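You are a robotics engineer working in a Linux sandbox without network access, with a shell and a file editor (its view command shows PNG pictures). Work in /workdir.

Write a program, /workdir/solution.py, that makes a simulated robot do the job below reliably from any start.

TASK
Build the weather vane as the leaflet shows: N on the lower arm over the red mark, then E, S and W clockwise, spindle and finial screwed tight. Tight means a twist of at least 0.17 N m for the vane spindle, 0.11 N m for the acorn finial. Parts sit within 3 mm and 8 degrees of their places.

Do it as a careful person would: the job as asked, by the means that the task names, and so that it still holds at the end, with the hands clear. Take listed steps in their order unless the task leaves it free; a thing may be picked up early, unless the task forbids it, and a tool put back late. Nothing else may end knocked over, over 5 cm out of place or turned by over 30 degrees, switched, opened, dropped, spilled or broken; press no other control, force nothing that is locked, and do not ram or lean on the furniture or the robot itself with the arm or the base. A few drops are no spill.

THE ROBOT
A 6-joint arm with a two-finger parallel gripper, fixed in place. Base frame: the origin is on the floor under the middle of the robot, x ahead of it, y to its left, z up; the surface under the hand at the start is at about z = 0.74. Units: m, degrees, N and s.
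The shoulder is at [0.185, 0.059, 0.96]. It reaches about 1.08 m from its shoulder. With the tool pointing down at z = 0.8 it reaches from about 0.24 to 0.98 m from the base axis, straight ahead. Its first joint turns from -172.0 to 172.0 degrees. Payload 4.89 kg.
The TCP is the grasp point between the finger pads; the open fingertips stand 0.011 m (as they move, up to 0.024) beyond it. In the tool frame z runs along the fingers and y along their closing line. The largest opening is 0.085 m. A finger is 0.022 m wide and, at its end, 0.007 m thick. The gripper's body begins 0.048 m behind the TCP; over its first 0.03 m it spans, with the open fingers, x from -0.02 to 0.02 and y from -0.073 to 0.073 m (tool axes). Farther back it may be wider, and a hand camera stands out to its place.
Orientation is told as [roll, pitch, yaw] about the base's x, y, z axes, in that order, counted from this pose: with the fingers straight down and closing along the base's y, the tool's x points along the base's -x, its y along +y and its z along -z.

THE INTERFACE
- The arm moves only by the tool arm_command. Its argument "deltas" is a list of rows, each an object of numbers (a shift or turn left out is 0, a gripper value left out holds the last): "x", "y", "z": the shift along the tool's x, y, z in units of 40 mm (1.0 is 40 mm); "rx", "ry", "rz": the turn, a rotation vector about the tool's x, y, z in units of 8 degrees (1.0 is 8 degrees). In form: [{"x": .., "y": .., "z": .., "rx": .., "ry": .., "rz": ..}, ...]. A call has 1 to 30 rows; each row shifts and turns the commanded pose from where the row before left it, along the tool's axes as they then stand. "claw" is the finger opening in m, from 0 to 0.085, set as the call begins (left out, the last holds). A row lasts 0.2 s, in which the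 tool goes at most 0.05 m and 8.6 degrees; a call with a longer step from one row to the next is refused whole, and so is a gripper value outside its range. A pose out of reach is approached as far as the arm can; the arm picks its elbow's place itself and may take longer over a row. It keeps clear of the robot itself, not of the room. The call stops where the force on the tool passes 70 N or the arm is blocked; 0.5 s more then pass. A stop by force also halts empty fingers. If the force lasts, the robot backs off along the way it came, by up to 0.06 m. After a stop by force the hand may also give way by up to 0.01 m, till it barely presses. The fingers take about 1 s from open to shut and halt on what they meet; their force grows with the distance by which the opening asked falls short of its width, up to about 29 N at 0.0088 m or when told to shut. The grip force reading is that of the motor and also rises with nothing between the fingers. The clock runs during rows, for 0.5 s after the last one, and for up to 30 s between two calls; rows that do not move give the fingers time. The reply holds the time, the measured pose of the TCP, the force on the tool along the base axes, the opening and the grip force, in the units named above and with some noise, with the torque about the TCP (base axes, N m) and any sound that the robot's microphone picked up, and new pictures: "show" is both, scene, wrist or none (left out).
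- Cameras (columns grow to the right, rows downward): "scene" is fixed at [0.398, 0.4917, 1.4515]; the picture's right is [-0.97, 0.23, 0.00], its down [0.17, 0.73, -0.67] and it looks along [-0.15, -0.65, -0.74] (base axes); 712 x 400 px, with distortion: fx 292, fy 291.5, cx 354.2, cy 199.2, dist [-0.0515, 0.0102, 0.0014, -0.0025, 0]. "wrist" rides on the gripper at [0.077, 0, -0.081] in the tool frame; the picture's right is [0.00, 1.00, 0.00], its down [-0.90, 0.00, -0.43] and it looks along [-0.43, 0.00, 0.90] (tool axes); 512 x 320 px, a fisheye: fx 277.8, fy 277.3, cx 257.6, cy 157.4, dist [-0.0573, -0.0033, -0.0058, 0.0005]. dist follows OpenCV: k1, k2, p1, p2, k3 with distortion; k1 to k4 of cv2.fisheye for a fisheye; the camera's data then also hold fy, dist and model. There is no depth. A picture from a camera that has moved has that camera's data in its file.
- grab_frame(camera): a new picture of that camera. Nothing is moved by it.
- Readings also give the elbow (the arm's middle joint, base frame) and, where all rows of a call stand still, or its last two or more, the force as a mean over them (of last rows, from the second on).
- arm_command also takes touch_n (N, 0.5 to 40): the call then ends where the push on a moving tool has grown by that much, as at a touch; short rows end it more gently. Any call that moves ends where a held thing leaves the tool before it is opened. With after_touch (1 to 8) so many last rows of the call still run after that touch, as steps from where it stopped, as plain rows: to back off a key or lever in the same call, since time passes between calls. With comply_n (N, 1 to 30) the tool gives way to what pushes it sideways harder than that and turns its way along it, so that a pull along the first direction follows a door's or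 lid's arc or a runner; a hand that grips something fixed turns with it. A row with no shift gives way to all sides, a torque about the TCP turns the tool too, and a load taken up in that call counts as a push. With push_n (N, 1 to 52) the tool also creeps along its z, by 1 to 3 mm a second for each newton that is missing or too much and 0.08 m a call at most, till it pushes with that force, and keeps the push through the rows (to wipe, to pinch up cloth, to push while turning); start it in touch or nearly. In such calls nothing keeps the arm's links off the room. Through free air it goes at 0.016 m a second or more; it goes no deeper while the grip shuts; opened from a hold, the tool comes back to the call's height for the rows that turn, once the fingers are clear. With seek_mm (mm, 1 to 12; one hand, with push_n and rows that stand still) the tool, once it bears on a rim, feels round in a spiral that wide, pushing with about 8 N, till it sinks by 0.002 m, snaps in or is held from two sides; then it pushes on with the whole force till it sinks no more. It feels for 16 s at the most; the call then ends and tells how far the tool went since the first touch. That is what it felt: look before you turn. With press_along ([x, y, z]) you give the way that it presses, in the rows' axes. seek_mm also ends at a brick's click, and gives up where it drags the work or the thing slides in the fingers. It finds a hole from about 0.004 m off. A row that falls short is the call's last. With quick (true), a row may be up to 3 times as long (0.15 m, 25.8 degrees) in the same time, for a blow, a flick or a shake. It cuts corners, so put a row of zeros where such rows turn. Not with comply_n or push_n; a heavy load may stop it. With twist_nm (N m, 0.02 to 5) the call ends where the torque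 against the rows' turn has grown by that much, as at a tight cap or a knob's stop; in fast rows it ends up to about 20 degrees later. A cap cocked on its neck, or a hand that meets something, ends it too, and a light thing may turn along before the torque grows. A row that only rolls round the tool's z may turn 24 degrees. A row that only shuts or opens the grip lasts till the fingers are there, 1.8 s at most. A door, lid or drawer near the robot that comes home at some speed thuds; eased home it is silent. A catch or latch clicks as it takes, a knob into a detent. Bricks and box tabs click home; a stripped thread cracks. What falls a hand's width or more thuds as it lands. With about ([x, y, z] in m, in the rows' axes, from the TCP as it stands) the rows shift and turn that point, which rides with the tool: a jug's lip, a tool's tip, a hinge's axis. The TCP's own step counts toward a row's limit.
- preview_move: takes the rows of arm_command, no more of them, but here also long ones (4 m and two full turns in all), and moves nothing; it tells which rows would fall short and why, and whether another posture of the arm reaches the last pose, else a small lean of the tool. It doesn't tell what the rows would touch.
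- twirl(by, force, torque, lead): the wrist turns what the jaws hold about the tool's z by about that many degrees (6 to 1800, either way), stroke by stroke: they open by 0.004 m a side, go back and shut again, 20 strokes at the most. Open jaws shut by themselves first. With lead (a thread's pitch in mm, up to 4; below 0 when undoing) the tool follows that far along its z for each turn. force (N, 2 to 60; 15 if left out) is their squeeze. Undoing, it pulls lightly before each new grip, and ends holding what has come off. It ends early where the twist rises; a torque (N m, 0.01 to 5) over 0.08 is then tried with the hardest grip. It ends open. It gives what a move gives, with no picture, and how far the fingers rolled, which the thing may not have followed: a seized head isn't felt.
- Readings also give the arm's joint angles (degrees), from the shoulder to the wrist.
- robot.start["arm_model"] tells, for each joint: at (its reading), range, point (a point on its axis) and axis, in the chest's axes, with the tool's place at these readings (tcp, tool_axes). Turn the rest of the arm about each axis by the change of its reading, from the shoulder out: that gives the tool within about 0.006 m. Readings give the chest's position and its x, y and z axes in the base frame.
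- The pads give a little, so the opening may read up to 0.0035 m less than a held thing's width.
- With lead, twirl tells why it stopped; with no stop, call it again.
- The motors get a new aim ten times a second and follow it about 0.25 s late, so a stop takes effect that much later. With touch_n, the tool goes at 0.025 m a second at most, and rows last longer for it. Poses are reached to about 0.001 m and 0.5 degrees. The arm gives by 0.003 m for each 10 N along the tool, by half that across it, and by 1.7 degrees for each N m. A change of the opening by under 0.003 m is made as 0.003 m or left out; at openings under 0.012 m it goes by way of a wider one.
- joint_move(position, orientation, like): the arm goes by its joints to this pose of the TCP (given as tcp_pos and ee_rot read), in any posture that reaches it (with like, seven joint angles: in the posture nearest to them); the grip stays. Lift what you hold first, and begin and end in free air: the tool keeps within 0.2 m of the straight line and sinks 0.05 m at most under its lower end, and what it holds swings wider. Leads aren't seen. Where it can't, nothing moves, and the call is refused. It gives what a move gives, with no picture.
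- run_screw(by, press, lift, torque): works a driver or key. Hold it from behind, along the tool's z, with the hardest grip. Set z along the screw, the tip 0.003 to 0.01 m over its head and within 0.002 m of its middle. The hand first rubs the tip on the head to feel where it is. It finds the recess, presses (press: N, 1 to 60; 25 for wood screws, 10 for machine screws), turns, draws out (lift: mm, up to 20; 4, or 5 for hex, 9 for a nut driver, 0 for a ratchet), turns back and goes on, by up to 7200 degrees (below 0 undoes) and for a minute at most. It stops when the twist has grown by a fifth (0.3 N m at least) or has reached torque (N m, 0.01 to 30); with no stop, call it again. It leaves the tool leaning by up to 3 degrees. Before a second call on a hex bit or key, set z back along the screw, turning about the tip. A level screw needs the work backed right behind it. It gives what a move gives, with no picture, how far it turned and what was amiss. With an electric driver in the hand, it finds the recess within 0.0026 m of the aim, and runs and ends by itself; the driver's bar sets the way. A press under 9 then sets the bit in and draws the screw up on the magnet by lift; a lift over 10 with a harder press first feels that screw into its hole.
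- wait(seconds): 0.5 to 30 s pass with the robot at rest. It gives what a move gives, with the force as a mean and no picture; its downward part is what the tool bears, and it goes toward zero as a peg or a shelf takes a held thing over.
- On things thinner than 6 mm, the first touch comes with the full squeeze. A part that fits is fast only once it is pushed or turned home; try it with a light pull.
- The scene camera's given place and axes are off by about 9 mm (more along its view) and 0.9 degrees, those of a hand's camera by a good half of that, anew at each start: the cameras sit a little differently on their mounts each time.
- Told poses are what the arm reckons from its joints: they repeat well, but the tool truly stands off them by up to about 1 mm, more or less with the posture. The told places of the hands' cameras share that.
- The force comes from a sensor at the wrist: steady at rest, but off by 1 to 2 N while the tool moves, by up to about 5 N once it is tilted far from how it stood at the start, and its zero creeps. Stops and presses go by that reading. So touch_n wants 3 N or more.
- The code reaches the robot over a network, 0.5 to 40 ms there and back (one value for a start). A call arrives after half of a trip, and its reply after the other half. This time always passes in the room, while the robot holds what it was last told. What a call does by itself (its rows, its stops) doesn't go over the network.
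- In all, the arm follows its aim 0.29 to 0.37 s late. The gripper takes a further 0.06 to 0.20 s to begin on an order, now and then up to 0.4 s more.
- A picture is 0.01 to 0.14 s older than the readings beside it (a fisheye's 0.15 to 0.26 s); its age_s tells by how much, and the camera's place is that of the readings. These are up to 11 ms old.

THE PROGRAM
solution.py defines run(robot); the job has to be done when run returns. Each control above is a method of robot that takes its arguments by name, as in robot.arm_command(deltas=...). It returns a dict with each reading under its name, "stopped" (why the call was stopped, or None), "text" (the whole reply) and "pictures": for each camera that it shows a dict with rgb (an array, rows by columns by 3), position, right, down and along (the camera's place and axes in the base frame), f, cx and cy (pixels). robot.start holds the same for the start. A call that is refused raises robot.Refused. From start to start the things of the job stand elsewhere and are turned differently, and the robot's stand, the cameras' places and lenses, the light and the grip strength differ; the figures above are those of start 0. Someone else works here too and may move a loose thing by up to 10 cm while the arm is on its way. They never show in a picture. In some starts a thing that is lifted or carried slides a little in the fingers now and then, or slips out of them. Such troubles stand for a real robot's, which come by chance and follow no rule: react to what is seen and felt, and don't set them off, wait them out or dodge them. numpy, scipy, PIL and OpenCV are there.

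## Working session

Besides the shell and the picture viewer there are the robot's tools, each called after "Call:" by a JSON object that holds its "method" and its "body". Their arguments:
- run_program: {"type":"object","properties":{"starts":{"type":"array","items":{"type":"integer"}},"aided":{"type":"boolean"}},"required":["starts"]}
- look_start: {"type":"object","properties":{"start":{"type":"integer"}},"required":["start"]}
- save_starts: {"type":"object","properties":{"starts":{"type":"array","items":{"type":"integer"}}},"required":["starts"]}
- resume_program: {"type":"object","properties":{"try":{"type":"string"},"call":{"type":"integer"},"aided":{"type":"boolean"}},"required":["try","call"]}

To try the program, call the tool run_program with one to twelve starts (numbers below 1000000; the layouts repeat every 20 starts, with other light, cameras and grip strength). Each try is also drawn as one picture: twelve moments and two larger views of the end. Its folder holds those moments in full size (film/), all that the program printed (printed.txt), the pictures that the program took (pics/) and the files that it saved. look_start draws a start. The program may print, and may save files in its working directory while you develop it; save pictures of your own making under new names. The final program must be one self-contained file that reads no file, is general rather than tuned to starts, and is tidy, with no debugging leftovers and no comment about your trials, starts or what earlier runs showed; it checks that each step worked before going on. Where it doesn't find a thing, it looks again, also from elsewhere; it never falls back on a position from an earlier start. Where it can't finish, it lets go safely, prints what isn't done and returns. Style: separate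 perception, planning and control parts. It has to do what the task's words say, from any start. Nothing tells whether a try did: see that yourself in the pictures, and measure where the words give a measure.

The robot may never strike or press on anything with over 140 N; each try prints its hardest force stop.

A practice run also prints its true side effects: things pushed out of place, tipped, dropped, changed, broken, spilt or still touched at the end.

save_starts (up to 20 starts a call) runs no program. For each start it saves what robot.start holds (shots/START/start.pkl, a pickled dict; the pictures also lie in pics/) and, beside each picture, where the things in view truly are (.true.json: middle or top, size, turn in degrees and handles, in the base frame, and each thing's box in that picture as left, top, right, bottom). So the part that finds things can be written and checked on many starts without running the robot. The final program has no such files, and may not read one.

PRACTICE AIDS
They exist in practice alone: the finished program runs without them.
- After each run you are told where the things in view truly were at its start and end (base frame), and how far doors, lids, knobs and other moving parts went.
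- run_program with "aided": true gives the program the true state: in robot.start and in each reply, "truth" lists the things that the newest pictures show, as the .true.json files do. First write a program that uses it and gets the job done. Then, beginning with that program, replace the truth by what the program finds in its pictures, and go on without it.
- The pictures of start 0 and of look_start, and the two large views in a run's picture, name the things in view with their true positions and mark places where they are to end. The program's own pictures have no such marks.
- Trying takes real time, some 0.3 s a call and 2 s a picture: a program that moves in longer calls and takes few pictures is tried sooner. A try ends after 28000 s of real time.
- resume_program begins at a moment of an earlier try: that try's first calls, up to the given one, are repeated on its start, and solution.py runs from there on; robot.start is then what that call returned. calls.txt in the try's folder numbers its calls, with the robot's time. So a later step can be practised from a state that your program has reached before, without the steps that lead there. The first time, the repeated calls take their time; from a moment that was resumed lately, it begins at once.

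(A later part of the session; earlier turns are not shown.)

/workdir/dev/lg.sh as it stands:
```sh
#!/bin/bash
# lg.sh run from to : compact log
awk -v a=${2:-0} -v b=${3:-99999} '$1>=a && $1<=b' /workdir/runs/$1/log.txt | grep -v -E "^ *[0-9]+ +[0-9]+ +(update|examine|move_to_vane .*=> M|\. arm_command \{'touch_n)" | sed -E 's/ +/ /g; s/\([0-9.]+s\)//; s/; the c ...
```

View /workdir/pics/a.png

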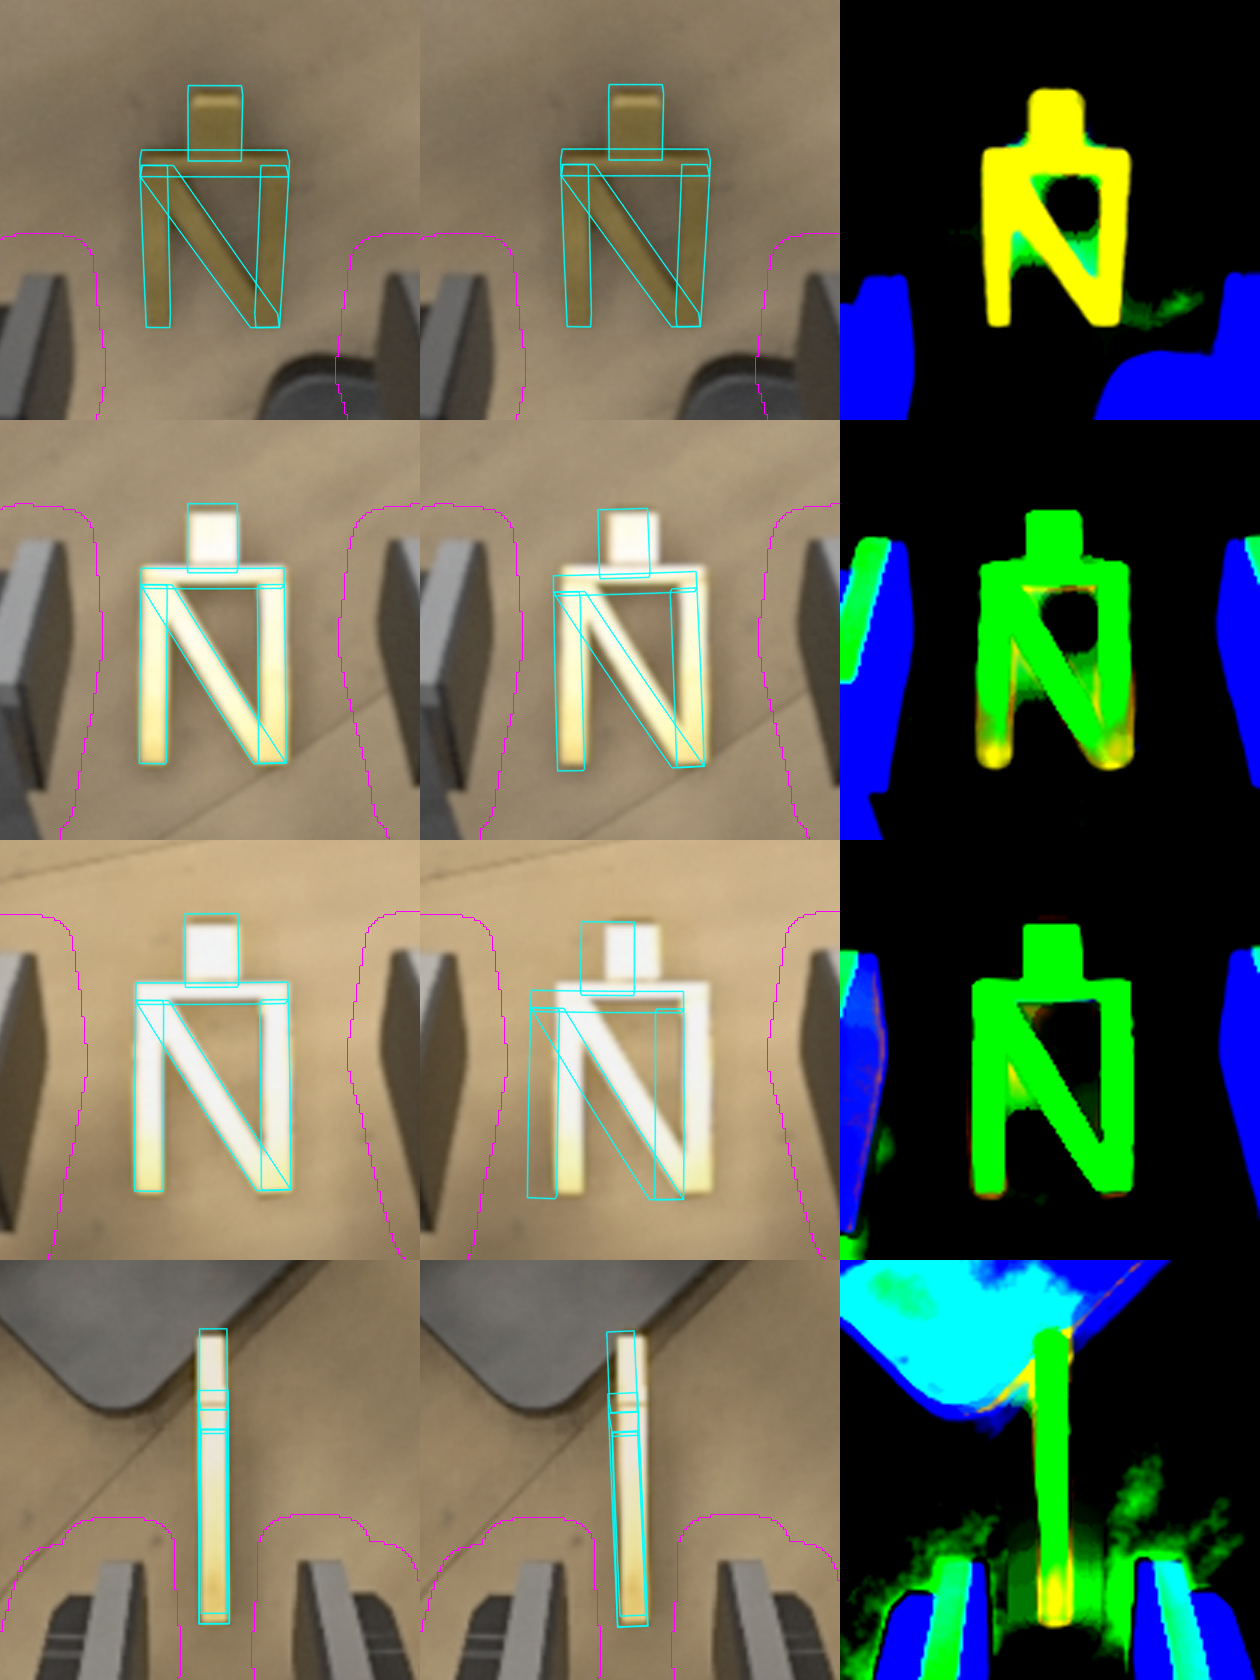

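```bash
cd /workdir; cat src/d_see*
```

```text
def ramp(values, low, high):
    return np.clip((values - low) / (high - low), 0.0, 1.0)


def sample(image, pixels):
    """Bilinear values of an image at an array of (column, row) pairs; zero outside it."""
    flat = np.asarray(pixels, np.float32).reshape(-1, 2)
    padded = np.zeros((len(flat) // 1024 + 1, 1024, 2), np.float32)
    padded.reshape(-1, 2)[:len(flat)] = flat
    values = cv2.remap(image, padded, None, cv2.INTER_LINEAR)
    return values.reshape(-1, *image.shape[2:])[:len(flat)].reshape(np.shape(pixels)[:-1] + image.shape[2:])


def disc(radius):
    return cv2.getStructuringElement(cv2.MORPH_ELLIPSE, (2 * radius + 1, 2 * radius + 1))


def contours(camera, pieces, pose, step=3.0):
    """For each convex piece the points of its outline, about step pixels apart: in the room and in the picture."""
    view = unit(pose(np.vstack(pieces).mean(0)) - camera.pose.p)
    frame = turn(swing(UP, view))
    loops = []
    for piece in pieces:
        corners = pose(piece)
        local = (corners - camera.pose.p) @ frame
        flat = local[:, :2] / np.maximum(local[:, 2:], 1e-3)
        order = cv2.convexHull(np.float32(flat * 1000), returnPoints=False)[:, 0]
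        order = np.append(order, order[0])
        length = np.append(0, np.cumsum(np.linalg.norm(np.diff(camera.project(corners[order]), axis=0), axis=1)))
        marks = np.union1d(length, np.arange(0, length[-1], step))
        points = np.stack([np.interp(marks, length, corners[order, i]) for i in range(3)], axis=1)
        loops.append((points, camera.project(points)))
    return loops


def paint(shape, loops):
    mask = np.zeros(shape, np.uint8)
    for _, pixels in loops:
        cv2.fillPoly(mask, [np.int32(np.round(pixels * 16))], 1, shift=4)
    return mask


class Picture:
    """A picture of the hand camera, with its colours told against the table's wood."""

    def __init__(self, data, tool, opening, load=None):
        self.camera = Camera(data)
        self.rgb = np.array(data["rgb"], np.uint8)
        self.shape = self.rgb.shape[:2]
        self.tool, self.opening, self.load = tool, opening, load

    def mount(self, error, margin):
        """Takes on the camera's calibration and marks the pixels that the hand leaves free."""
        self.camera.correct(error)
        rows, columns = np.indices(self.shape)
        in_lens = np.hypot(columns - self.camera.middle[0], rows - self.camera.middle[1]) < 0.92 * self.camera.focal[0]
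        boxes = [np.array(list(product(*box.T))) for box in finger_boxes(self.opening)]
        hidden = paint(self.shape, [contours(self.camera, [box], self.tool, 12)[0] for box in boxes])
        hidden = cv2.dilate(hidden, disc(margin)) | self.covered_by([self.load] if self.load else [], 8)
        self.free = np.uint8(in_lens & (hidden == 0))
        self.free[[0, 1, -2, -1]] = self.free[:, [0, 1, -2, -1]] = 0

    def covered_by(self, things, margin=1):
        loops = [loop for t in things if self.faces(t) for loop in contours(self.camera, t.kind.pieces, t.pose, 12)]
        return cv2.dilate(paint(self.shape, loops), disc(margin))

    def faces(self, thing):
        ray = thing.middle - self.camera.pose.p
        spread = np.degrees(np.arctan2(thing.kind.radius, np.linalg.norm(ray)))
        return angle_between(ray, self.camera.pose.R[:, 2]) < 55 + spread

    def develop(self, wood):
        """Makes two maps for each material: how much a pixel is of it (tones), and one that drops at its rim."""
        smooth = cv2.GaussianBlur(np.float32(self.rgb), (0, 0), 0.7)
        for _ in range(2):
            r, g, b = np.moveaxis(smooth / wood, 2, 0)
            level = (r + g) / 2 + 6
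            yellow, red = ((r + g) / 2 - b) / level, (r - g) / level
            like_wood = (abs(yellow) < 0.13) & (abs(red) < 0.08) & (level > 30) & (self.free > 0)
            fine = smooth[like_wood & (smooth[..., 0] < 245)]
            if len(fine) > 5000:
                wood = np.float32(np.median(fine / fine[:, 1:2], axis=0))
        light = local_mean(r, like_wood)
        for _ in range(2):
            light = local_mean(r, like_wood & (r > 0.8 * light) & (r < 1.15 * light))
        shade = r / light
        copper = ramp(red - 0.3 * np.maximum(yellow, 0), 0.08, 0.2)
        brass = ramp(yellow, 0.12, 0.28) * (1 - copper)
        grey = ramp(-yellow, 0.12, 0.28)
        iron = np.maximum(ramp(-shade, -0.8, -0.55), grey * ramp(-shade, -1.0, -0.85)) * (1 - brass) * (1 - copper)
        pale = ramp(np.maximum(r, b) / light, 1.09, 1.19) * (1 - brass) * (1 - copper)
        under_brass = cv2.morphologyEx(np.maximum(pale, brass), cv2.MORPH_CLOSE, disc(7)) * cv2.dilate(brass, disc(10))
        pale = np.maximum(pale, under_brass)
        tones = {"iron": iron, "brass": brass, "copper": copper, "pale": pale, "wood": like_wood,
                 "white": grey * ramp(shade, 0.6, 0.85)}
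        r, g, b = np.moveaxis(cv2.GaussianBlur(np.float32(self.rgb), (0, 0), 0.6) / wood / light[..., None], 2, 0)
        edges = {"iron": 0.35 * b - r, "brass": (r + g) / 2 - b, "copper": r - g, "white": b - r, "pale": g,
                 "dark": -0.3 * np.log((r + g + b) / 3 + 0.06)}
        self.tones = {name: np.uint8(values * 255.0) for name, values in tones.items()}
        self.edges = {name: np.int16(np.clip(values, -30, 30) * 1000) for name, values in edges.items()}
        return wood

    def tone(self, name):
        return self.tones[name] * np.float32(1 / 255)

    def edge(self, name, pixels):
        return sample(self.edges[name], pixels) * np.float32(0.001)


def local_mean(values, chosen):
    """Smooth mean of the chosen pixels, carried on over the gaps between them."""
    small = cv2.resize(np.dstack([values * chosen, chosen]).astype(np.float32), None, fx=0.25, fy=0.25,
                       interpolation=cv2.INTER_AREA)
    both = cv2.GaussianBlur(small, (0, 0), 3) + 0.02 * cv2.GaussianBlur(small, (0, 0), 12) + (1e-4, 1e-6)
    return cv2.resize(np.float32(both[..., 0] / both[..., 1]), values.shape[::-1], interpolation=cv2.INTER_LINEAR)


def wood_colour(pictures):
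    """The table's colour, with green as one: the warm share of what the pictures show, short of brass and copper."""
    colours = np.vstack([cv2.blur(np.float32(p.rgb), (5, 5))[::4, ::4][p.free[::4, ::4] > 0] for p in pictures])
    colours = colours[(colours[:, 1] > 25) & (colours[:, 0] < 245)]
    warmth = colours[:, 0] / (colours[:, 2] + 1)
    colours = colours[(warmth > np.percentile(warmth, 78)) & (warmth < np.percentile(warmth, 94))]
    return np.float32(np.median(colours / colours[:, 1:2], axis=0))


def outline(picture, thing):
    """Points along a thing's outline: in the room, in the picture, the outward normals there, and their spacing."""
    loops = contours(picture.camera, thing.kind.pieces, thing.pose)
    points = np.vstack([(p[1:] + p[:-1]) / 2 for p, _ in loops])
    steps = np.vstack([np.diff(uv, axis=0) for _, uv in loops])
    pixels, normal = picture.camera.project(points), unit(steps[:, ::-1] * (1, -1))
    outer = sample(np.float32(paint(picture.shape, loops)), pixels + 2.2 * normal) < 0.3
    return points[outer], pixels[outer], normal[outer], steps[outer]


def darker_within(thing, shifts, pictures, masks):
    """For each shift of a thing, the share of its outline where the pictures are darker within than without."""
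    total, length = np.zeros(len(shifts)), 1e-6
    for picture, mask in zip(pictures, masks):
        points, _, normal, steps = outline(picture, thing)
        pixels, weight = picture.camera.project(points + shifts[:, None]), np.linalg.norm(steps, axis=1)
        within, without = pixels - 1.3 * normal, pixels + 1.3 * normal
        drop = picture.edge("dark", within) - picture.edge("dark", without)
        total += (ramp(drop, 0.015, 0.06) * sample(mask, within) * sample(mask, without)) @ weight
        length += weight.sum()
    return total / length


def aim_of_bore(ball, pictures, masks):
    """The turn about x and the yaw that put a ball's bore where the pictures show a dark mouth."""
    aims = [(0, 0)] + list(product(range(36, 91, 6), range(0, 360, 6)))
    turns = np.array([turn(UP * yaw) @ turn(X * tilt) for tilt, yaw in aims])
    rings = np.array([lathe((share * ball.kind.bore, 0), sides=16) for share in (0.75, 1.35)])
    scores = np.zeros(len(aims))
    for (picture, mask), axes in product(zip(pictures, masks), (turns[..., 2], -turns[..., 2])):
        camera, mouths = picture.camera, ball.middle + axes * ball.kind.middle[2]
        shade = np.percentile(picture.edge("dark", camera.project(0.8 * ball.cloud + 0.2 * ball.middle)), 60)
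        pixels = camera.project(mouths[:, None] + rings[:, None] @ turns.transpose(0, 2, 1))
        within, without = ramp(picture.edge("dark", pixels) - shade, 0.0, 0.14)
        facing = ramp((unit(camera.pose.p - mouths) * axes).sum(1), 0.05, 0.4)
        scores += ((within - without - 0.25) * sample(mask, pixels[0])).mean(1) * facing
    return aims[np.argmax(scores)]


def edge_offsets(picture, thing, reach, free):
    """Where the picture's edges lie against a thing's outline.

    Gives for each outline point: its place, the outward pixels per metre that it moves, the edge's outward offset in
    pixels, the edge's strength (0 to 1) and the length of outline that the point stands for."""
    camera = picture.camera
    points, pixels, normal, steps = outline(picture, thing)
    seen = (sample(free, pixels + 2 * normal) > 0.99) & (sample(free, pixels - 2 * normal) > 0.99)
    points, steps, normal, pixels = points[seen], steps[seen], normal[seen], pixels[seen]
    offsets = np.arange(-reach - 1.5, reach + 1.6, 0.5)
    across = pixels[:, None] + offsets[:, None] * normal[:, None]
    sideways = unit(steps)[:, None] * 0.8
    profile = sum(picture.edge(thing.kind.tone, across + k * sideways) for k in (-1, 0, 1)) / 3
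    drop = (profile[:, :-4] - profile[:, 4:]) * (sample(free, across[:, 2:-2]) > 0.5)
    best = 1 + np.argmax((drop * np.exp(-0.5 * (offsets[2:-2] / reach) ** 2))[:, 1:-1], axis=1)
    before, peak, after = (drop[np.arange(len(best)), best + k] for k in (-1, 0, 1))
    fraction = np.clip(0.5 * (before - after) / np.minimum(before - 2 * peak + after, -1e-6), -1, 1)
    offset = offsets[2:-2][best] + 0.5 * fraction
    slope = np.stack([((camera.project(points + axis * 1e-4) - pixels) * normal).sum(1) for axis in np.eye(3)], 1) * 1e4
    return points, slope, offset, ramp(peak, 0.03, 0.12), np.linalg.norm(steps, axis=1) / 3


def robust_step(jacobian, offset, weight, scale, prior_offset, prior_sigma):
    """Least-squares step that fits the offsets, heeds the priors and pays little attention to strays."""
    step = np.zeros(jacobian.shape[1])
    for spread in (3 * scale, 1.5 * scale, scale, scale):
        w = weight / (1 + ((offset - jacobian @ step) / spread) ** 2) ** 2
        step = np.linalg.solve(jacobian.T * w @ jacobian + np.diag(prior_sigma ** -2.0),
                               jacobian.T * w @ offset + prior_offset / prior_sigma ** 2)
    return step


def fit(thing, pictures, slack, reaches=(6, 3, 2), masks=None):
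    """Moves a thing so that its outline meets the edges in the pictures.

    slack holds how far it may be expected to shift along x, y, z and turn about them. Gives the moved thing and the
    share of its visible outline that lies on an edge."""
    masks = masks or [p.free for p in pictures]
    slack = np.array(slack, float) + 1e-7
    moved, total, support = Thing(thing.kind, thing.pose), np.zeros(6), 0.0
    for reach in reaches:
        found = [edge_offsets(p, moved, reach, m) for p, m in zip(pictures, masks) if p.faces(moved)]
        if sum(len(f[0]) for f in found) < 6:
            return moved, 0.0
        points, slope, offset, strength, length = (np.concatenate(part) for part in zip(*found))
        weight = strength * length
        jacobian = np.hstack([slope, np.radians(np.cross(points - moved.middle, slope)), np.ones((len(offset), 1))])
        step = robust_step(jacobian, offset, weight, 0.4 + reach / 4, np.append(-total, 0), np.append(slack, 0.1))
        moved = Thing(thing.kind, moved.pose.turned(step[3:6], moved.middle).shifted(step[:3]))
        total += step[:6]
        support = float(np.mean((abs(offset - jacobian @ step) < 1) & (weight > 0)))
    return moved, support


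def calibrate(foot, pictures):
    """Finds how the camera sits on its mount, together with the foot's pose, from pictures of the foot."""
    error = np.zeros(6)
    sigma = np.array([0.006] * 3 + [0.8] * 3 + [0.02, 0.02, 0.0007, 5.0, 0.3, 0.3])
    for reach in (22, 16, 10, 6, 4, 3, 2, 2):
        rows = []
        for picture in pictures:
            picture.mount(error, 10)
            eye = picture.camera.pose
            for column, kind in enumerate((FOOT, MARK)):
                points, slope, offset, strength, length = edge_offsets(picture, Thing(kind, foot), reach, picture.free)
                local = slope @ eye.R
                rows.append(np.column_stack([-local, -np.radians(np.cross((points - eye.p) @ eye.R, local)), slope,
                                             np.radians(np.cross(points - foot.p, slope)[:, 2]),
                                             np.tile(np.eye(2)[column], (len(offset), 1)), offset, strength * length]))
        rows = np.vstack(rows)
        prior = np.concatenate([-error, [0, 0, TABLE_Z - foot.p[2], 0, 0, 0]])
        step = robust_step(rows[:, :12], rows[:, 12], rows[:, 13], 0.3 + reach / 5, prior, sigma)
        error += step[:6]
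        foot = foot.turned(UP * step[9]).shifted(step[6:9])
    misfit = abs(rows[:, 12] - rows[:, :12] @ step)[rows[:, 13] > 0.3]
    return error, foot, float(np.median(misfit))
```

```bash
cd /workdir; cat src/g_plan*; dev/lg.sh 041_start139 100 160 | cut -c1-200 | head -50
```

```text
# ======================================================================================================================
# Planning
# ======================================================================================================================

class Kinematics:
    """The arm's elbow-up posture in closed form, with the link lengths of the robot's own model."""
    BASE_LIMIT, BEND_LIMITS, ROLL_LIMIT, LINK_RADIUS = -104.0, (18.0, 150.0), 168.0, 0.06

    def __init__(self, start):
        model = start["arm_model"]
        point, axis = np.array(model["point"]), np.array(model["axis"])
        side = axis[1]
        self.shoulder = point[0] + start["chest position"]
        self.upper_arm = np.linalg.norm(np.cross(point[3] - point[1], side))
        self.forearm = np.linalg.norm(np.cross(point[4] - point[3], side))
        self.offset = float((point[5] - point[0]) @ side)
        self.wrist = float((point[5] - point[6]) @ axis[5])
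        self.hand = float((model["tcp"] - point[5]) @ axis[6])

    def solve(self, tool):
        """Base angle, elbow bend, wrist roll, and the corners of the links from the elbow to the wrist."""
        along = tool.R[:, 2]
        centre = tool.p - along * self.hand
        reach = centre - self.shoulder
        base = bearing(reach) - np.degrees(np.arcsin(min(self.offset / np.hypot(reach[0], reach[1]), 1.0)))
        side = heading(base + 90.0)
        axis = unit(np.cross(side, along))
        knuckle = centre + axis * self.wrist
        chord = knuckle - side * self.offset - self.shoulder
        span = np.linalg.norm(chord)
        cosine = (span ** 2 - self.upper_arm ** 2 - self.forearm ** 2) / (2 * self.upper_arm * self.forearm)
        bend = np.degrees(np.arccos(np.clip(cosine, -1.0, 1.0)))
        roll = np.degrees(np.arctan2(np.cross(axis, tool.R[:, 0]) @ along, axis @ tool.R[:, 0]))
        ahead = (self.upper_arm ** 2 - self.forearm ** 2 + span ** 2) / (2 * span)
        rise = np.sqrt(max(self.upper_arm ** 2 - ahead ** 2, 0.0))
        elbow = self.shoulder + unit(chord) * ahead + unit(np.cross(chord, side)) * rise
        return base, bend, roll, np.array([elbow, self.shoulder + chord, knuckle, centre])

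    def allows(self, tool):
        base, bend, roll, links = self.solve(tool)
        off_body = self.radius(links[3]) > 0.27 and self.radius(links[1]) > 0.21 + 0.3 * (self.shoulder - links[1])[2]
        return (base > self.BASE_LIMIT and self.BEND_LIMITS[0] < bend < self.BEND_LIMITS[1] and off_body
                and abs(roll) < self.ROLL_LIMIT and abs(heading(base + 90.0) @ tool.R[:, 2]) < 0.85)

    def radius(self, point):
        return float(np.hypot(*(point - self.shoulder)[:2]))

    def drawn_in(self, tool):
        """The pose, brought nearer to the shoulder as far as it takes to be in reach."""
        inward = -heading(bearing(tool.p - self.shoulder))
        for _ in range(60):
            if self.solve(tool)[1] > self.BEND_LIMITS[0]:
                break
            tool = tool.shifted(inward * 0.005)
        return tool

    def glide(self, a, b):
        """Poses from a to b along an arc about the shoulder, rolling the way that the wrist has room for."""
        def split(tool):
            lean = swing(-UP, tool.R[:, 2])
            base, _, roll, _ = self.solve(tool)
            yaw = base - roll + wrap(bearing(-(turn(-lean) @ tool.R)[:, 0]) - base + roll)
            return np.array([self.radius(tool.p), bearing(tool.p - self.shoulder), tool.p[2], yaw, *lean])

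        first, last = split(a), split(b)
        count = int(max(a.gap(b)[0] / 0.02, abs(first[3] - last[3]) / 8, np.linalg.norm(first[4:] - last[4:]) / 6)) + 1
        return [Pose(self.shoulder * (1, 1, 0) + heading(q[1]) * q[0] + UP * q[2], turn(q[4:]) @ hand_rotation(q[3]))
                for q in np.linspace(first, last, count + 1)]


class Space:
    """The room that things leave to the hand, the arm's links and a carried part."""
    FAR = 0.06

    def __init__(self, arm, things):
        self.arm, self.things = arm, list(things)
        self.points = np.vstack([np.full((1, 3), 9.0)] + [thing.cloud for thing in self.things])
        self.tree, self.columns = cKDTree(self.points), np.ascontiguousarray(self.points.T, np.float32)

    def without(self, *things):
        return Space(self.arm, [thing for thing in self.things if thing not in things])

    def distance(self, points):
        return float(min(self.tree.query(points, distance_upper_bound=0.2)[0].min(), 0.2))

    def room(self, tool, opening, shut_to=None, load=None):
        """The least distance to anything, with the fingers at an opening or on their way from it to another."""
        boxes = hand_boxes(opening) if shut_to is None else np.vstack([hand_boxes(opening), finger_boxes(shut_to)])
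        corners = self.arm.solve(tool)[3]
        links = np.vstack([np.linspace(a, b, n) for a, b, n in zip(corners, corners[1:], (14, 5, 4))])
        least = min(self.FAR, self.distance(links) - self.arm.LINK_RADIUS)
        local = np.float32(tool.R.T) @ (self.columns - np.float32(tool.p[:, None]))
        low, high = np.ascontiguousarray(boxes.transpose(1, 2, 0)[..., None], np.float32)
        local = local.compress(((local > low.min(1) - self.FAR) & (local < high.max(1) + self.FAR)).all(0), axis=1)
        squares = sum((np.minimum(np.maximum(row, a), b) - row) ** 2 for row, a, b in zip(local, low, high))
        least = min(least, float(np.sqrt(squares.min(initial=1.0))))
        if load:
            least = min(least, self.distance((tool * load.pose)(load.kind.cloud[::3])))
        return least

    def lying_on(self, thing):
        """The things that a part would meet if it were lifted straight up."""
        found = []
        for other in self.things:
            if other.kind not in FIXTURES and np.linalg.norm(other.middle - thing.middle) < 0.3:
                cloud = other.cloud
                if any(np.any(inside(piece[:, :2], cloud, 2 * MM) & (cloud[:, 2] > piece[:, 2].max() - 2 * MM))
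                       for piece in map(thing.pose, thing.kind.pieces)):
                    found.append(other)
        return found


def above_table(tool, opening):
    """How high the lowest corner of the hand stands over the table."""
    boxes = hand_boxes(opening)
    return float(tool.p[2] + np.minimum(boxes[:, 0] * tool.R[2], boxes[:, 1] * tool.R[2]).sum(1).min() - TABLE_Z)


@dataclass
class Grasp:
    """A way to take a part: the hand's pose, the part as it then sits in the hand, the fingers' openings, and the
    pose from which the hand comes in. In a loose grasp the part may turn as the fingers shut."""
    tool: Pose
    load: Thing
    width: float
    opening: float
    cost: float
    hover: Pose = None
    loose: bool = False

    def tool_for(self, pose):
        """The hand's pose that puts the part at this pose."""
        return pose * self.load.pose.inverse()

    def varied(self, gap, lift, penalty):
        """The same grasp with a gap beside each pad on the way in, and the hand a little higher on the part."""
        tool = self.tool.raised(lift)
        load = Thing(self.load.kind, tool.inverse() * self.tool * self.load.pose)
        opening = float(np.clip(self.width + 2 * gap, 0.016, MAX_OPENING))
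        return replace(self, tool=tool, load=load, opening=opening, cost=self.cost + penalty)


@dataclass
class Move:
    """A grasp and the pose to which it takes the part; the fingers let go this much above it."""
    grasp: Grasp
    goal: Pose
    short: float = 0.0


def pinches(thing):
    """Grips from every side, which hold a small lying part well enough to drag it."""
    kind = thing.kind
    belly = thing.pose(np.array(kind.grips[-1].point) * MM) if kind.round else thing.middle
    for angle in range(0, 180, 15):
        along, across = ((thing.cloud - belly) @ heading(angle + side) for side in (0, 90))
        span = along[abs(across) < 12 * MM]
        point = thing.pose.inverse()(belly + heading(angle) * (span.min() + span.max()) / 2)
        if np.ptp(span) < 0.07:
            yield Grip(point / MM, heading(angle) @ thing.pose.R, np.ptp(span) / MM,
                       np.clip((belly[2] - thing.bottom) / MM - 1.2, 1.8, 6), loose=True)


def grasps(thing, tilts, dragging=False):
    """All ways to put the pads on a part, with their closing line level and their corners off what it rests on."""
    kind, grips = thing.kind, list(thing.kind.grips)
    if dragging:
        grips += kind.handles or (pinches(thing) if thing.rest else ())
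    for order, grip in enumerate(grips):
        point, width = thing.pose(np.array(grip.point) * MM), grip.width * MM
        height = (point[2] - max(thing.bottom, TABLE_Z)) / MM
        spins = range(0, 180, 15) if kind.round and not grip.loose else (0,)
        unsure = grip.loose or (grip.depth < 2 and height > 20)
        for spin, sign, tilt in product(spins, (1, -1), tilts):
            axis = sign * thing.pose.R @ turn(UP * spin) @ grip.axis
            if abs(axis[2]) > (0.15 if kind.round else 0.4):
                continue
            R = hand_rotation(bearing(axis) - 90, tilt)
            for shift in (0.0, 3.0, 5.5, 8.0, 9.6):
                depth = min(grip.depth, (height - 1.1 - (11 - shift) * abs(R[2, 0])) / -R[2, 2])
                if depth >= 0.65 * min(grip.depth, 8):
                    tool = Pose(point + R @ (shift * MM * np.sign(R[2, 0]), 0, depth * MM - fingertip(width)), R)
                    held = Thing(kind, tool.inverse() * thing.pose.turned(swing(axis, R[:, 1]), point))
                    cost = (12 if unsure else 3 * order) + abs(tilt) / 10 + shift / 4
                    yield Grasp(tool, held, width, width, cost, loose=grip.loose)
                    break


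class Planner:
    """Chooses grasps, places, views and ways."""
    TILTS = (0, 10, -10, 20, -20, 32, -32, 45, -45, 55, -55)
    DRAG_HEIGHT = 5 * MM

    def __init__(self, arm):
        self.arm = arm
        self.failed = []

    def failures(self, tool):
        """How often a pose like this one, or one above or below it, has already gone wrong."""
        return sum(np.hypot(*(tool.p - other.p)[:2]) < 0.05 and tool.gap(other)[1] < 8 for other in self.failed)

    def allows(self, tool):
        return self.arm.allows(tool) and self.failures(tool) < 2

    def strain(self, tool):
        return abs(self.arm.solve(tool)[2]) / 300 + 4.0 * self.failures(tool)

    def clear_grasps(self, thing, space, tilts=TILTS, dragging=False):
        """The grasps that are in reach and touch nothing else, best first. Unless the part is only to be dragged, the
        hand can rise straight from them."""
        own, found = Space(self.arm, [thing]), []
        for grasp in filter(lambda g: self.allows(g.tool), grasps(thing, tilts, dragging)):
            for variant in ((9 * MM, 0, 0), (4 * MM, 0, 1), (9 * MM, 2 * MM, 3), (4 * MM, 2 * MM, 4)):
                varied = grasp.varied(*variant)
                room = space.room(varied.tool, varied.opening, varied.width)
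                if min(room, above_table(varied.tool, varied.width)) > 0.8 * MM \
                        and own.room(varied.tool, varied.opening) > 1 * MM:
                    varied.cost += max(0.0, 2.0 - room / 0.005) + self.strain(varied.tool)
                    found.append(varied)
                    break
        for grasp in sorted(found, key=lambda g: g.cost):
            height = max(0.035, thing.cloud[:, 2].max() - grasp.tool.p[2] + 0.01)
            grasp.hover = self.exit(grasp.tool, grasp.opening, space, height, dragging)
            if grasp.hover and (dragging or self.can_rise(grasp.tool, grasp.width, space, 0.5 * MM)):
                yield grasp

    def can_rise(self, tool, opening, space, margin):
        return all(space.room(self.arm.drawn_in(tool.raised(h)), opening) > margin for h in (0, 0.02, 0.05, 0.09, 0.14))

    def exit(self, tool, opening, space, height, low):
        """A pose to which the hand can back off in a straight line, and from which it can rise: about that much
        higher, or if it may stay low, behind it."""
        back = -tool.R[:, 2]
        shifts = [UP * height + back * 0.025]
        if low and back[2] < 0.9:
            shifts += [way * far for far in (0.05, 0.09, 0.13) for way in (back, unit(back * (1, 1, 0)) + UP * 0.2)]
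        for end in (self.arm.drawn_in(tool.shifted(shift)) for shift in shifts):
            line = (Pose(p, tool.R) for p in np.linspace(tool.p, end.p, 6)[1:-1])
            if self.arm.allows(end) and self.can_rise(end, opening, space, 4 * MM) \
                    and all(space.room(pose, opening) > 0.8 * MM for pose in line):
                return end
        return None

    def easy_to_take(self, thing, space):
        """Whether the hand has ample room to take a part by its best grip from straight above."""
        options = list(grasps(thing, (0,)))
        return not space.lying_on(thing) and any(
            self.can_rise(grasp.tool, grasp.width + 0.02, space, 8 * MM)
            for grasp in options if grasp.cost < options[0].cost + 3 and self.arm.allows(grasp.tool))

    def easy_to_right(self, thing, space):
        """Whether the hand can lean over a lying part far enough to stand it up."""
        return any(angle_between(grasp.tool.R[:, 2], -thing.pose.R[:, 2]) < 50
                   for grasp in self.clear_grasps(thing, space, (45, -45, 55, -55)))

    def wrench(self, thing, space):
        """A leaning grasp on a screw part's thickest girth, with room to turn it clockwise."""
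        own, options = Space(self.arm, [thing]), []
        for grasp in grasps(thing, (35,)):
            grasp.opening = grasp.width + 0.02
            turned = [grasp.tool.turned(UP * angle, thing.pose.p) for angle in (0, -20, -40, -60)]
            poses = turned + [tool.shifted(-0.07 * tool.R[:, 2]) for tool in turned]
            if grasp.width > 0.02 and all(map(self.allows, poses)) and own.room(grasp.tool, grasp.opening) > 2 * MM:
                room = min(space.room(tool, grasp.opening) for tool in poses)
                if room > 2 * MM:
                    lean = abs(wrap(bearing(turned[1].R[:, 2]) - bearing(thing.pose.p - self.arm.shoulder)))
                    options.append((lean / 90 + self.strain(grasp.tool) - room / 0.01, grasp))
        return min(options, key=lambda option: option[0], default=(0, None))[1]

    def arm_probes(self, vane, space):
        """Grasps across the vane's arms, from the middle out, that take a washer wherever it lies on them."""
        for reach, arm, end in product((26, 45, 64, 78), [t.pose for t in vane if t.kind is ARM], (X, -X)):
            washer = Thing(WASHER, arm * Pose((end * reach + UP * 8) * MM))
            across = [g for g in self.clear_grasps(washer, space, (0,)) if abs(g.tool.R[:, 1] @ arm.R[:, 0]) < 0.1]
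            yield from across[:1]

    def aligner(self, play, seat, space):
        """Poses with the open fingers on both sides of where a part should lie, and backed off from there; or None."""
        options = []
        for spot, flip, tilt in product(play.spots, (0, 180), (0, 15, -15, 40, -40, 55, -55)):
            R = hand_rotation(seat.yaw + flip, tilt)
            line = [Pose(seat(np.array(spot) * MM) - R[:, 2] * (fingertip(play.opening * MM) + back), R)
                    for back in (0.0, 0.025, 0.05)]
            if all(self.allows(tool) and space.room(tool, MAX_OPENING) > 4 * MM for tool in line) \
                    and self.can_rise(line[-1], MAX_OPENING, space, 4 * MM):
                options.append((self.strain(line[0]) + abs(tilt) / 10, line[0], line[-1]))
        return min(options, key=lambda option: option[0])[1:] if options else None

    def move(self, thing, goals, space, slide=0.0, most_tilt=50.0):
        """The best move of a part to one of these poses, or None. It may be left to slide that far down its post."""
        space = space.without(thing)
        if space.lying_on(thing):
            return None
        for grasp in self.clear_grasps(thing, space):
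            options = [(cost, goal, short) for goal in goals
                       for cost, short in self.release(grasp, goal, space, slide, most_tilt)]
            if options:
                return Move(grasp, *min(options, key=lambda option: option[0])[1:])
        return None

    def drag(self, thing, space, table):
        """A move that draws a part level out of a cramped place, to where it is easy to take; or None."""
        space = space.without(thing)
        flat = cKDTree(space.points[:, :2])
        lanes = [self.lane(thing, heading(angle), space, flat, table) for angle in range(0, 360, 15)]
        lanes = sorted((lane for lane in lanes if lane), key=len)
        for grasp in self.clear_grasps(thing, space, (*self.TILTS, 63), True) if lanes else ():
            for lane in lanes:
                goal = lane[-1].raised(TABLE_Z - self.DRAG_HEIGHT - thing.bottom)
                if all(self.arm.allows(tool) and space.room(tool, grasp.width) > 2 * MM
                       for tool in (grasp.tool.shifted(pose.p - thing.pose.p) for pose in lane)):
                    for _, short in self.release(grasp, goal, space, 0.015, 70.0):
                        return Move(grasp, goal, short)
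        return None

    def lane(self, thing, direction, space, flat, table):
        """The poses of a part as it is drawn one way until it lies in the open, or None if something bars that."""
        poses = []
        for distance in np.arange(0.01, 0.3, 0.01):
            moved = Thing(thing.kind, thing.pose.shifted(direction * distance + UP * self.DRAG_HEIGHT))
            poses.append(moved.pose)
            if space.distance(moved.cloud) < 3 * MM or not inside(table, moved.middle, 0.06):
                break
            if distance > 0.03 and flat.query(moved.cloud[::3, :2], distance_upper_bound=0.02)[0].min() > 0.01 \
                    and inside(table, moved.cloud, 0.01).all() and self.easy_to_take(moved, space):
                return poses
        return None

    def rework(self, thing, seat, space, most_tilt):
        """The best move of a part that is already on its post or in its socket down to its seat, or None."""
        for grasp in self.clear_grasps(thing, space):
            for _, short in self.release(grasp, Pose(seat.p, thing.pose.R), space, 0.0, most_tilt):
                return Move(grasp, seat, short)
        return None

    def release(self, grasp, goal, space, slide, most_tilt):
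        """If a grasp can bring its part to a goal: the cost, and how far above it the hand has to stop."""
        tool = grasp.tool_for(goal)
        if angle_between(tool.R[:, 2], -UP) > most_tilt or not all(map(self.allows, (tool, tool.raised(0.1)))):
            return
        lowest = min(above_table(tool, grasp.width), above_table(tool, grasp.opening))
        for short in np.arange(0.0, slide + MM, 3 * MM):
            if lowest + short < 0.5 * MM:
                continue
            room = space.room(tool.raised(short), grasp.opening, grasp.width)
            if room > (2.5 * MM if short else 0.8 * MM):
                over = min(space.room(tool.raised(short + h), grasp.opening) for h in (0.02, 0.05))
                if over > 2 * MM:
                    yield short / 0.01 + max(0.0, 1.0 - over / 0.02) + self.strain(tool), short
                return

    def blockers(self, thing, space, movable):
        """The loose things that keep the hand from a part."""
        others = [other for other in movable if other is not thing]
        on_top = [other for other in space.without(thing).lying_on(thing) if other in others]
        if on_top:
            return on_top
        near = [Space(self.arm, [o]) for o in others if np.linalg.norm(o.middle - thing.middle) < o.kind.radius + 0.15]
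        choices = [(grasp.cost, [s.things[0] for s in near if s.room(grasp.tool, grasp.opening, grasp.width) < 3 * MM])
                   for grasp in self.clear_grasps(thing, space.without(*movable))]
        return min((c for c in choices if c[1]), key=lambda c: c[0] + 3 * len(c[1]), default=(0, []))[1]

    def free_spots(self, thing, rest, bench):
        """Resting poses for a part on open table, well away from the vane; a letter stands in the rack."""
        table, foot, space = bench.table, bench.foot, Space(self.arm, bench.things())
        if thing.kind in LETTERS and rest == 0:
            slots = [rack.pose * slot for rack in bench.fixed if rack.kind is RACK for slot in RACK_SLOTS]
            return [slot.turned(UP * spin) for slot in slots for spin in (0, 180)
                    if space.distance(slot.raised(0.04).p[None]) > 0.02]
        places = np.array(list(product(*map(np.arange, table.min(0), table.max(0), (0.03, 0.03)))))
        places = places[inside(table, places, 0.08) & (np.linalg.norm(places - foot.p[:2], axis=1) > 0.23)]
        radii = np.linalg.norm(places - self.arm.shoulder[:2], axis=1)
        others, spots = space.without(thing), []
        flat = cKDTree(others.points[:, :2])
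        for place, yaw in product(places[(radii > 0.42) & (radii < 0.8)], range(0, 360, 45)):
            pose = thing.kind.resting(rest, place, thing.pose.yaw + yaw)
            outline = pose(thing.kind.cloud[::len(thing.kind.cloud) // 40 + 1])[:, :2]
            room = flat.query(outline, distance_upper_bound=0.1)[0].min()
            if room > 0.02 and inside(table, outline, 0.04).all() \
                    and np.linalg.norm(outline - foot.p[:2], axis=1).min() > 0.17:
                way = np.linalg.norm(place - thing.middle[:2])
                spots.append((max(way, 0.2 - way) - 6 * min(room, 0.08), pose))
        poses = [pose for _, pose in sorted(spots, key=lambda spot: spot[0])[:32]]
        if 60 < abs(rest) < 100:
            return [pose for pose in poses if self.easy_to_right(Thing(thing.kind, pose), others)] or poses
        return poses

    def view(self, target, distance, yaw, tilt, space, opening, aim=(0.0, 10.0)):
        """A clear pose, as like the one asked for as can be, from which the camera sees the target."""
        ray = EYE.R @ turn((aim[1], aim[0], 0)) @ UP
        changes = product((0, 20, -20, 45, -45, 75, -75, 120, -120, 180), (0, -15, 15, -30, 30), (0, 0.04, 0.09, 0.16))
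        for swivel, nod, farther in sorted(changes, key=lambda c: abs(c[0]) / 30 + abs(c[1]) / 12 + c[2] / 0.04):
            R = hand_rotation(yaw + swivel, tilt + nod)
            tool = Pose(target - R @ (EYE.p + ray * (distance + farther)), R)
            if self.arm.allows(tool) and not self.failures(tool) and above_table(tool, opening) > 0.07 \
                    and space.room(tool, opening) > 0.03:
                return tool
        return None

    def way(self, a, b, space, opening, load=None):
        """Poses from a to b: up, across as low as is clear, and down."""
        def room(tool):
            return space.room(tool, opening, load=load)

        least, best = 0.7 * min(room(a), room(b), 0.02), None
        for height in np.arange(min(a.p[2], b.p[2]), 1.3, 0.025):
            ends = [end.raised(max(0.0, height - end.p[2])) for end in (a, b)]
            rise, fall = ([self.arm.drawn_in(end.raised(h)) for h in np.arange(0.01, top.p[2] - end.p[2], 0.02)]
                          for end, top in zip((a, b), ends))
            across = [self.arm.drawn_in(tool) for tool in self.arm.glide(*ends)]
            spare = np.inf
            for tool in across + rise + fall:
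                from_ends = min(np.linalg.norm((tool.p - end.p)[:2]) for end in (a, b))
                hang = (tool * load.pose)(load.kind.corners)[:, 2].min() - TABLE_Z if load else np.inf
                spare = min(spare, min(room(tool), hang, above_table(tool, opening) - 0.01)
                            - min(least + 0.3 * from_ends, 0.03))
                if best and spare < best[0]:
                    break
            if best is None or spare > best[0]:
                best = spare, rise + across + fall[::-1] + [b]
            if spare >= 0:
                break
        return best[1]
 101 245 track_foot [pic99 pic101] => True [foot@[347, -337, 62]y136l0<err[-1.1, 1.0, -0.7] y136 l0>] 
 101 245 seen_on_vane iron skirt [pic99 pic101] => iron skirt@[347, -337, 23]y136l0<err[-0.1, 1.0, -0.2] y52 l0> 
 101 245 on_vane iron skirt => iron skirt@[347, -337, 23]y136l0<err[-0.1, 1.0, -0.2] y52 l0> 
 101 245 complete large copper ball
 105 255 found large copper ball@[505, -391, 21]y0l0<err[-0.9, 0.9, -0.0] y-180 l0>
 105 255 pick large copper ball@[505, -391, 21]y0l0<err[-0.9, 0.9, -0.0] y-180 l0> G(P[505.1, -391.1, 764.9]y120.0l180 w48/66 c0.0)
 107 259 last_look large copper ball@[505, -391, 21]y0l0<err[-0.9, 0.9, -0.0] y-180 l0> pic107 => P[-0.0, -0.1, -0.0]y0.0l0 
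 109 264 feel P[505.1, -391.2, 764.9]y120.0l180 5 => True P[505.4, -391.3, 765.7]y120.3l180[0.3, -0.1, 0.2] 
 112 267 . {'claw': 0.0} [0.5055, -0.3912, 0.7649] w 0.0474 F [0.0, -0.1, 0.0] 
 113 268 INJECT DROP large copper ball [0.5049, -0.3906, 0.7794]
 115 272 . {'claw': 0.0} [0.505, -0.3908, 0.7798] w 0.0474 F [0.0, -0.4, 0.0] 
 115 272 insert large copper ball M(G(P[505.1, -391.1, 764.9]y120.0l180 w48/66 c0.0) -> P[346.9, -337.0, 773.8]y-14.1l0 s21)
 116 274 . {} [0.47, -0.3816, 0.9061] w 0.0366 F [0.4, -0.5, -0.2] heard: thud | the held thing left the tool
 116 274 PRINT The large copper ball: a move stopped: the held thing left the tool
 116 274 recover large copper ball
 116 274 put_back
 116 274 put_down M(G(P[470.0, -381.6, 906.1]y117.4l180 w37/55 c0.0) -> P[572.4, -384.6, 740.0]y-2.6l0 s0)
 117 277 PRINT The large copper ball: the large copper ball left the fingers.
 117 277 recover large copper ball
 119 280 look_around [0.572, -0.384, 0.8]
 125 290 found large copper ball@[620, -222, 24]y-6l36<err[-0.3, 1.4, -0.1] y153 l141>
 125 290 complete large copper ball
 135 313 found large copper ball@[620, -222, 24]y-6l36<err[-0.4, 0.6, -0.1] y153 l141>
 135 313 move_to_vane large copper ball@[620, -222, 24]y-6l36<err[-0.4, 0.6, -0.1] y153 l141> large copper ball => None 
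 135 313 set_aside large copper ball@[620, -222, 24]y-6l36<err[-0.4, 0.6, -0.1] y153 l141>
 135 313 PRINT The large copper ball: the large copper ball cannot be reached.
 135 313 recover large copper ball
 137 317 look_around [0.589, -0.271, 0.913]
 143 330 complete large copper ball
 153 353 found large copper ball@[620, -222, 24]y0l36<err[-0.4, 0.7, -0.4] y153 l141>
 153 353 move_to_vane large copper ball@[620, -222, 24]y0l36<err[-0.4, 0.7, -0.4] y153 l141> large copper ball => None 
 153 353 set_aside large copper ball@[620, -222, 24]y0l36<err[-0.4, 0.7, -0.4] y153 l141>
 153 353 PRINT The large copper ball: the large copper ball cannot be reached.
 153 353 recover large copper ball
 155 358 look_around [0.59, -0.272, 0.913]
```

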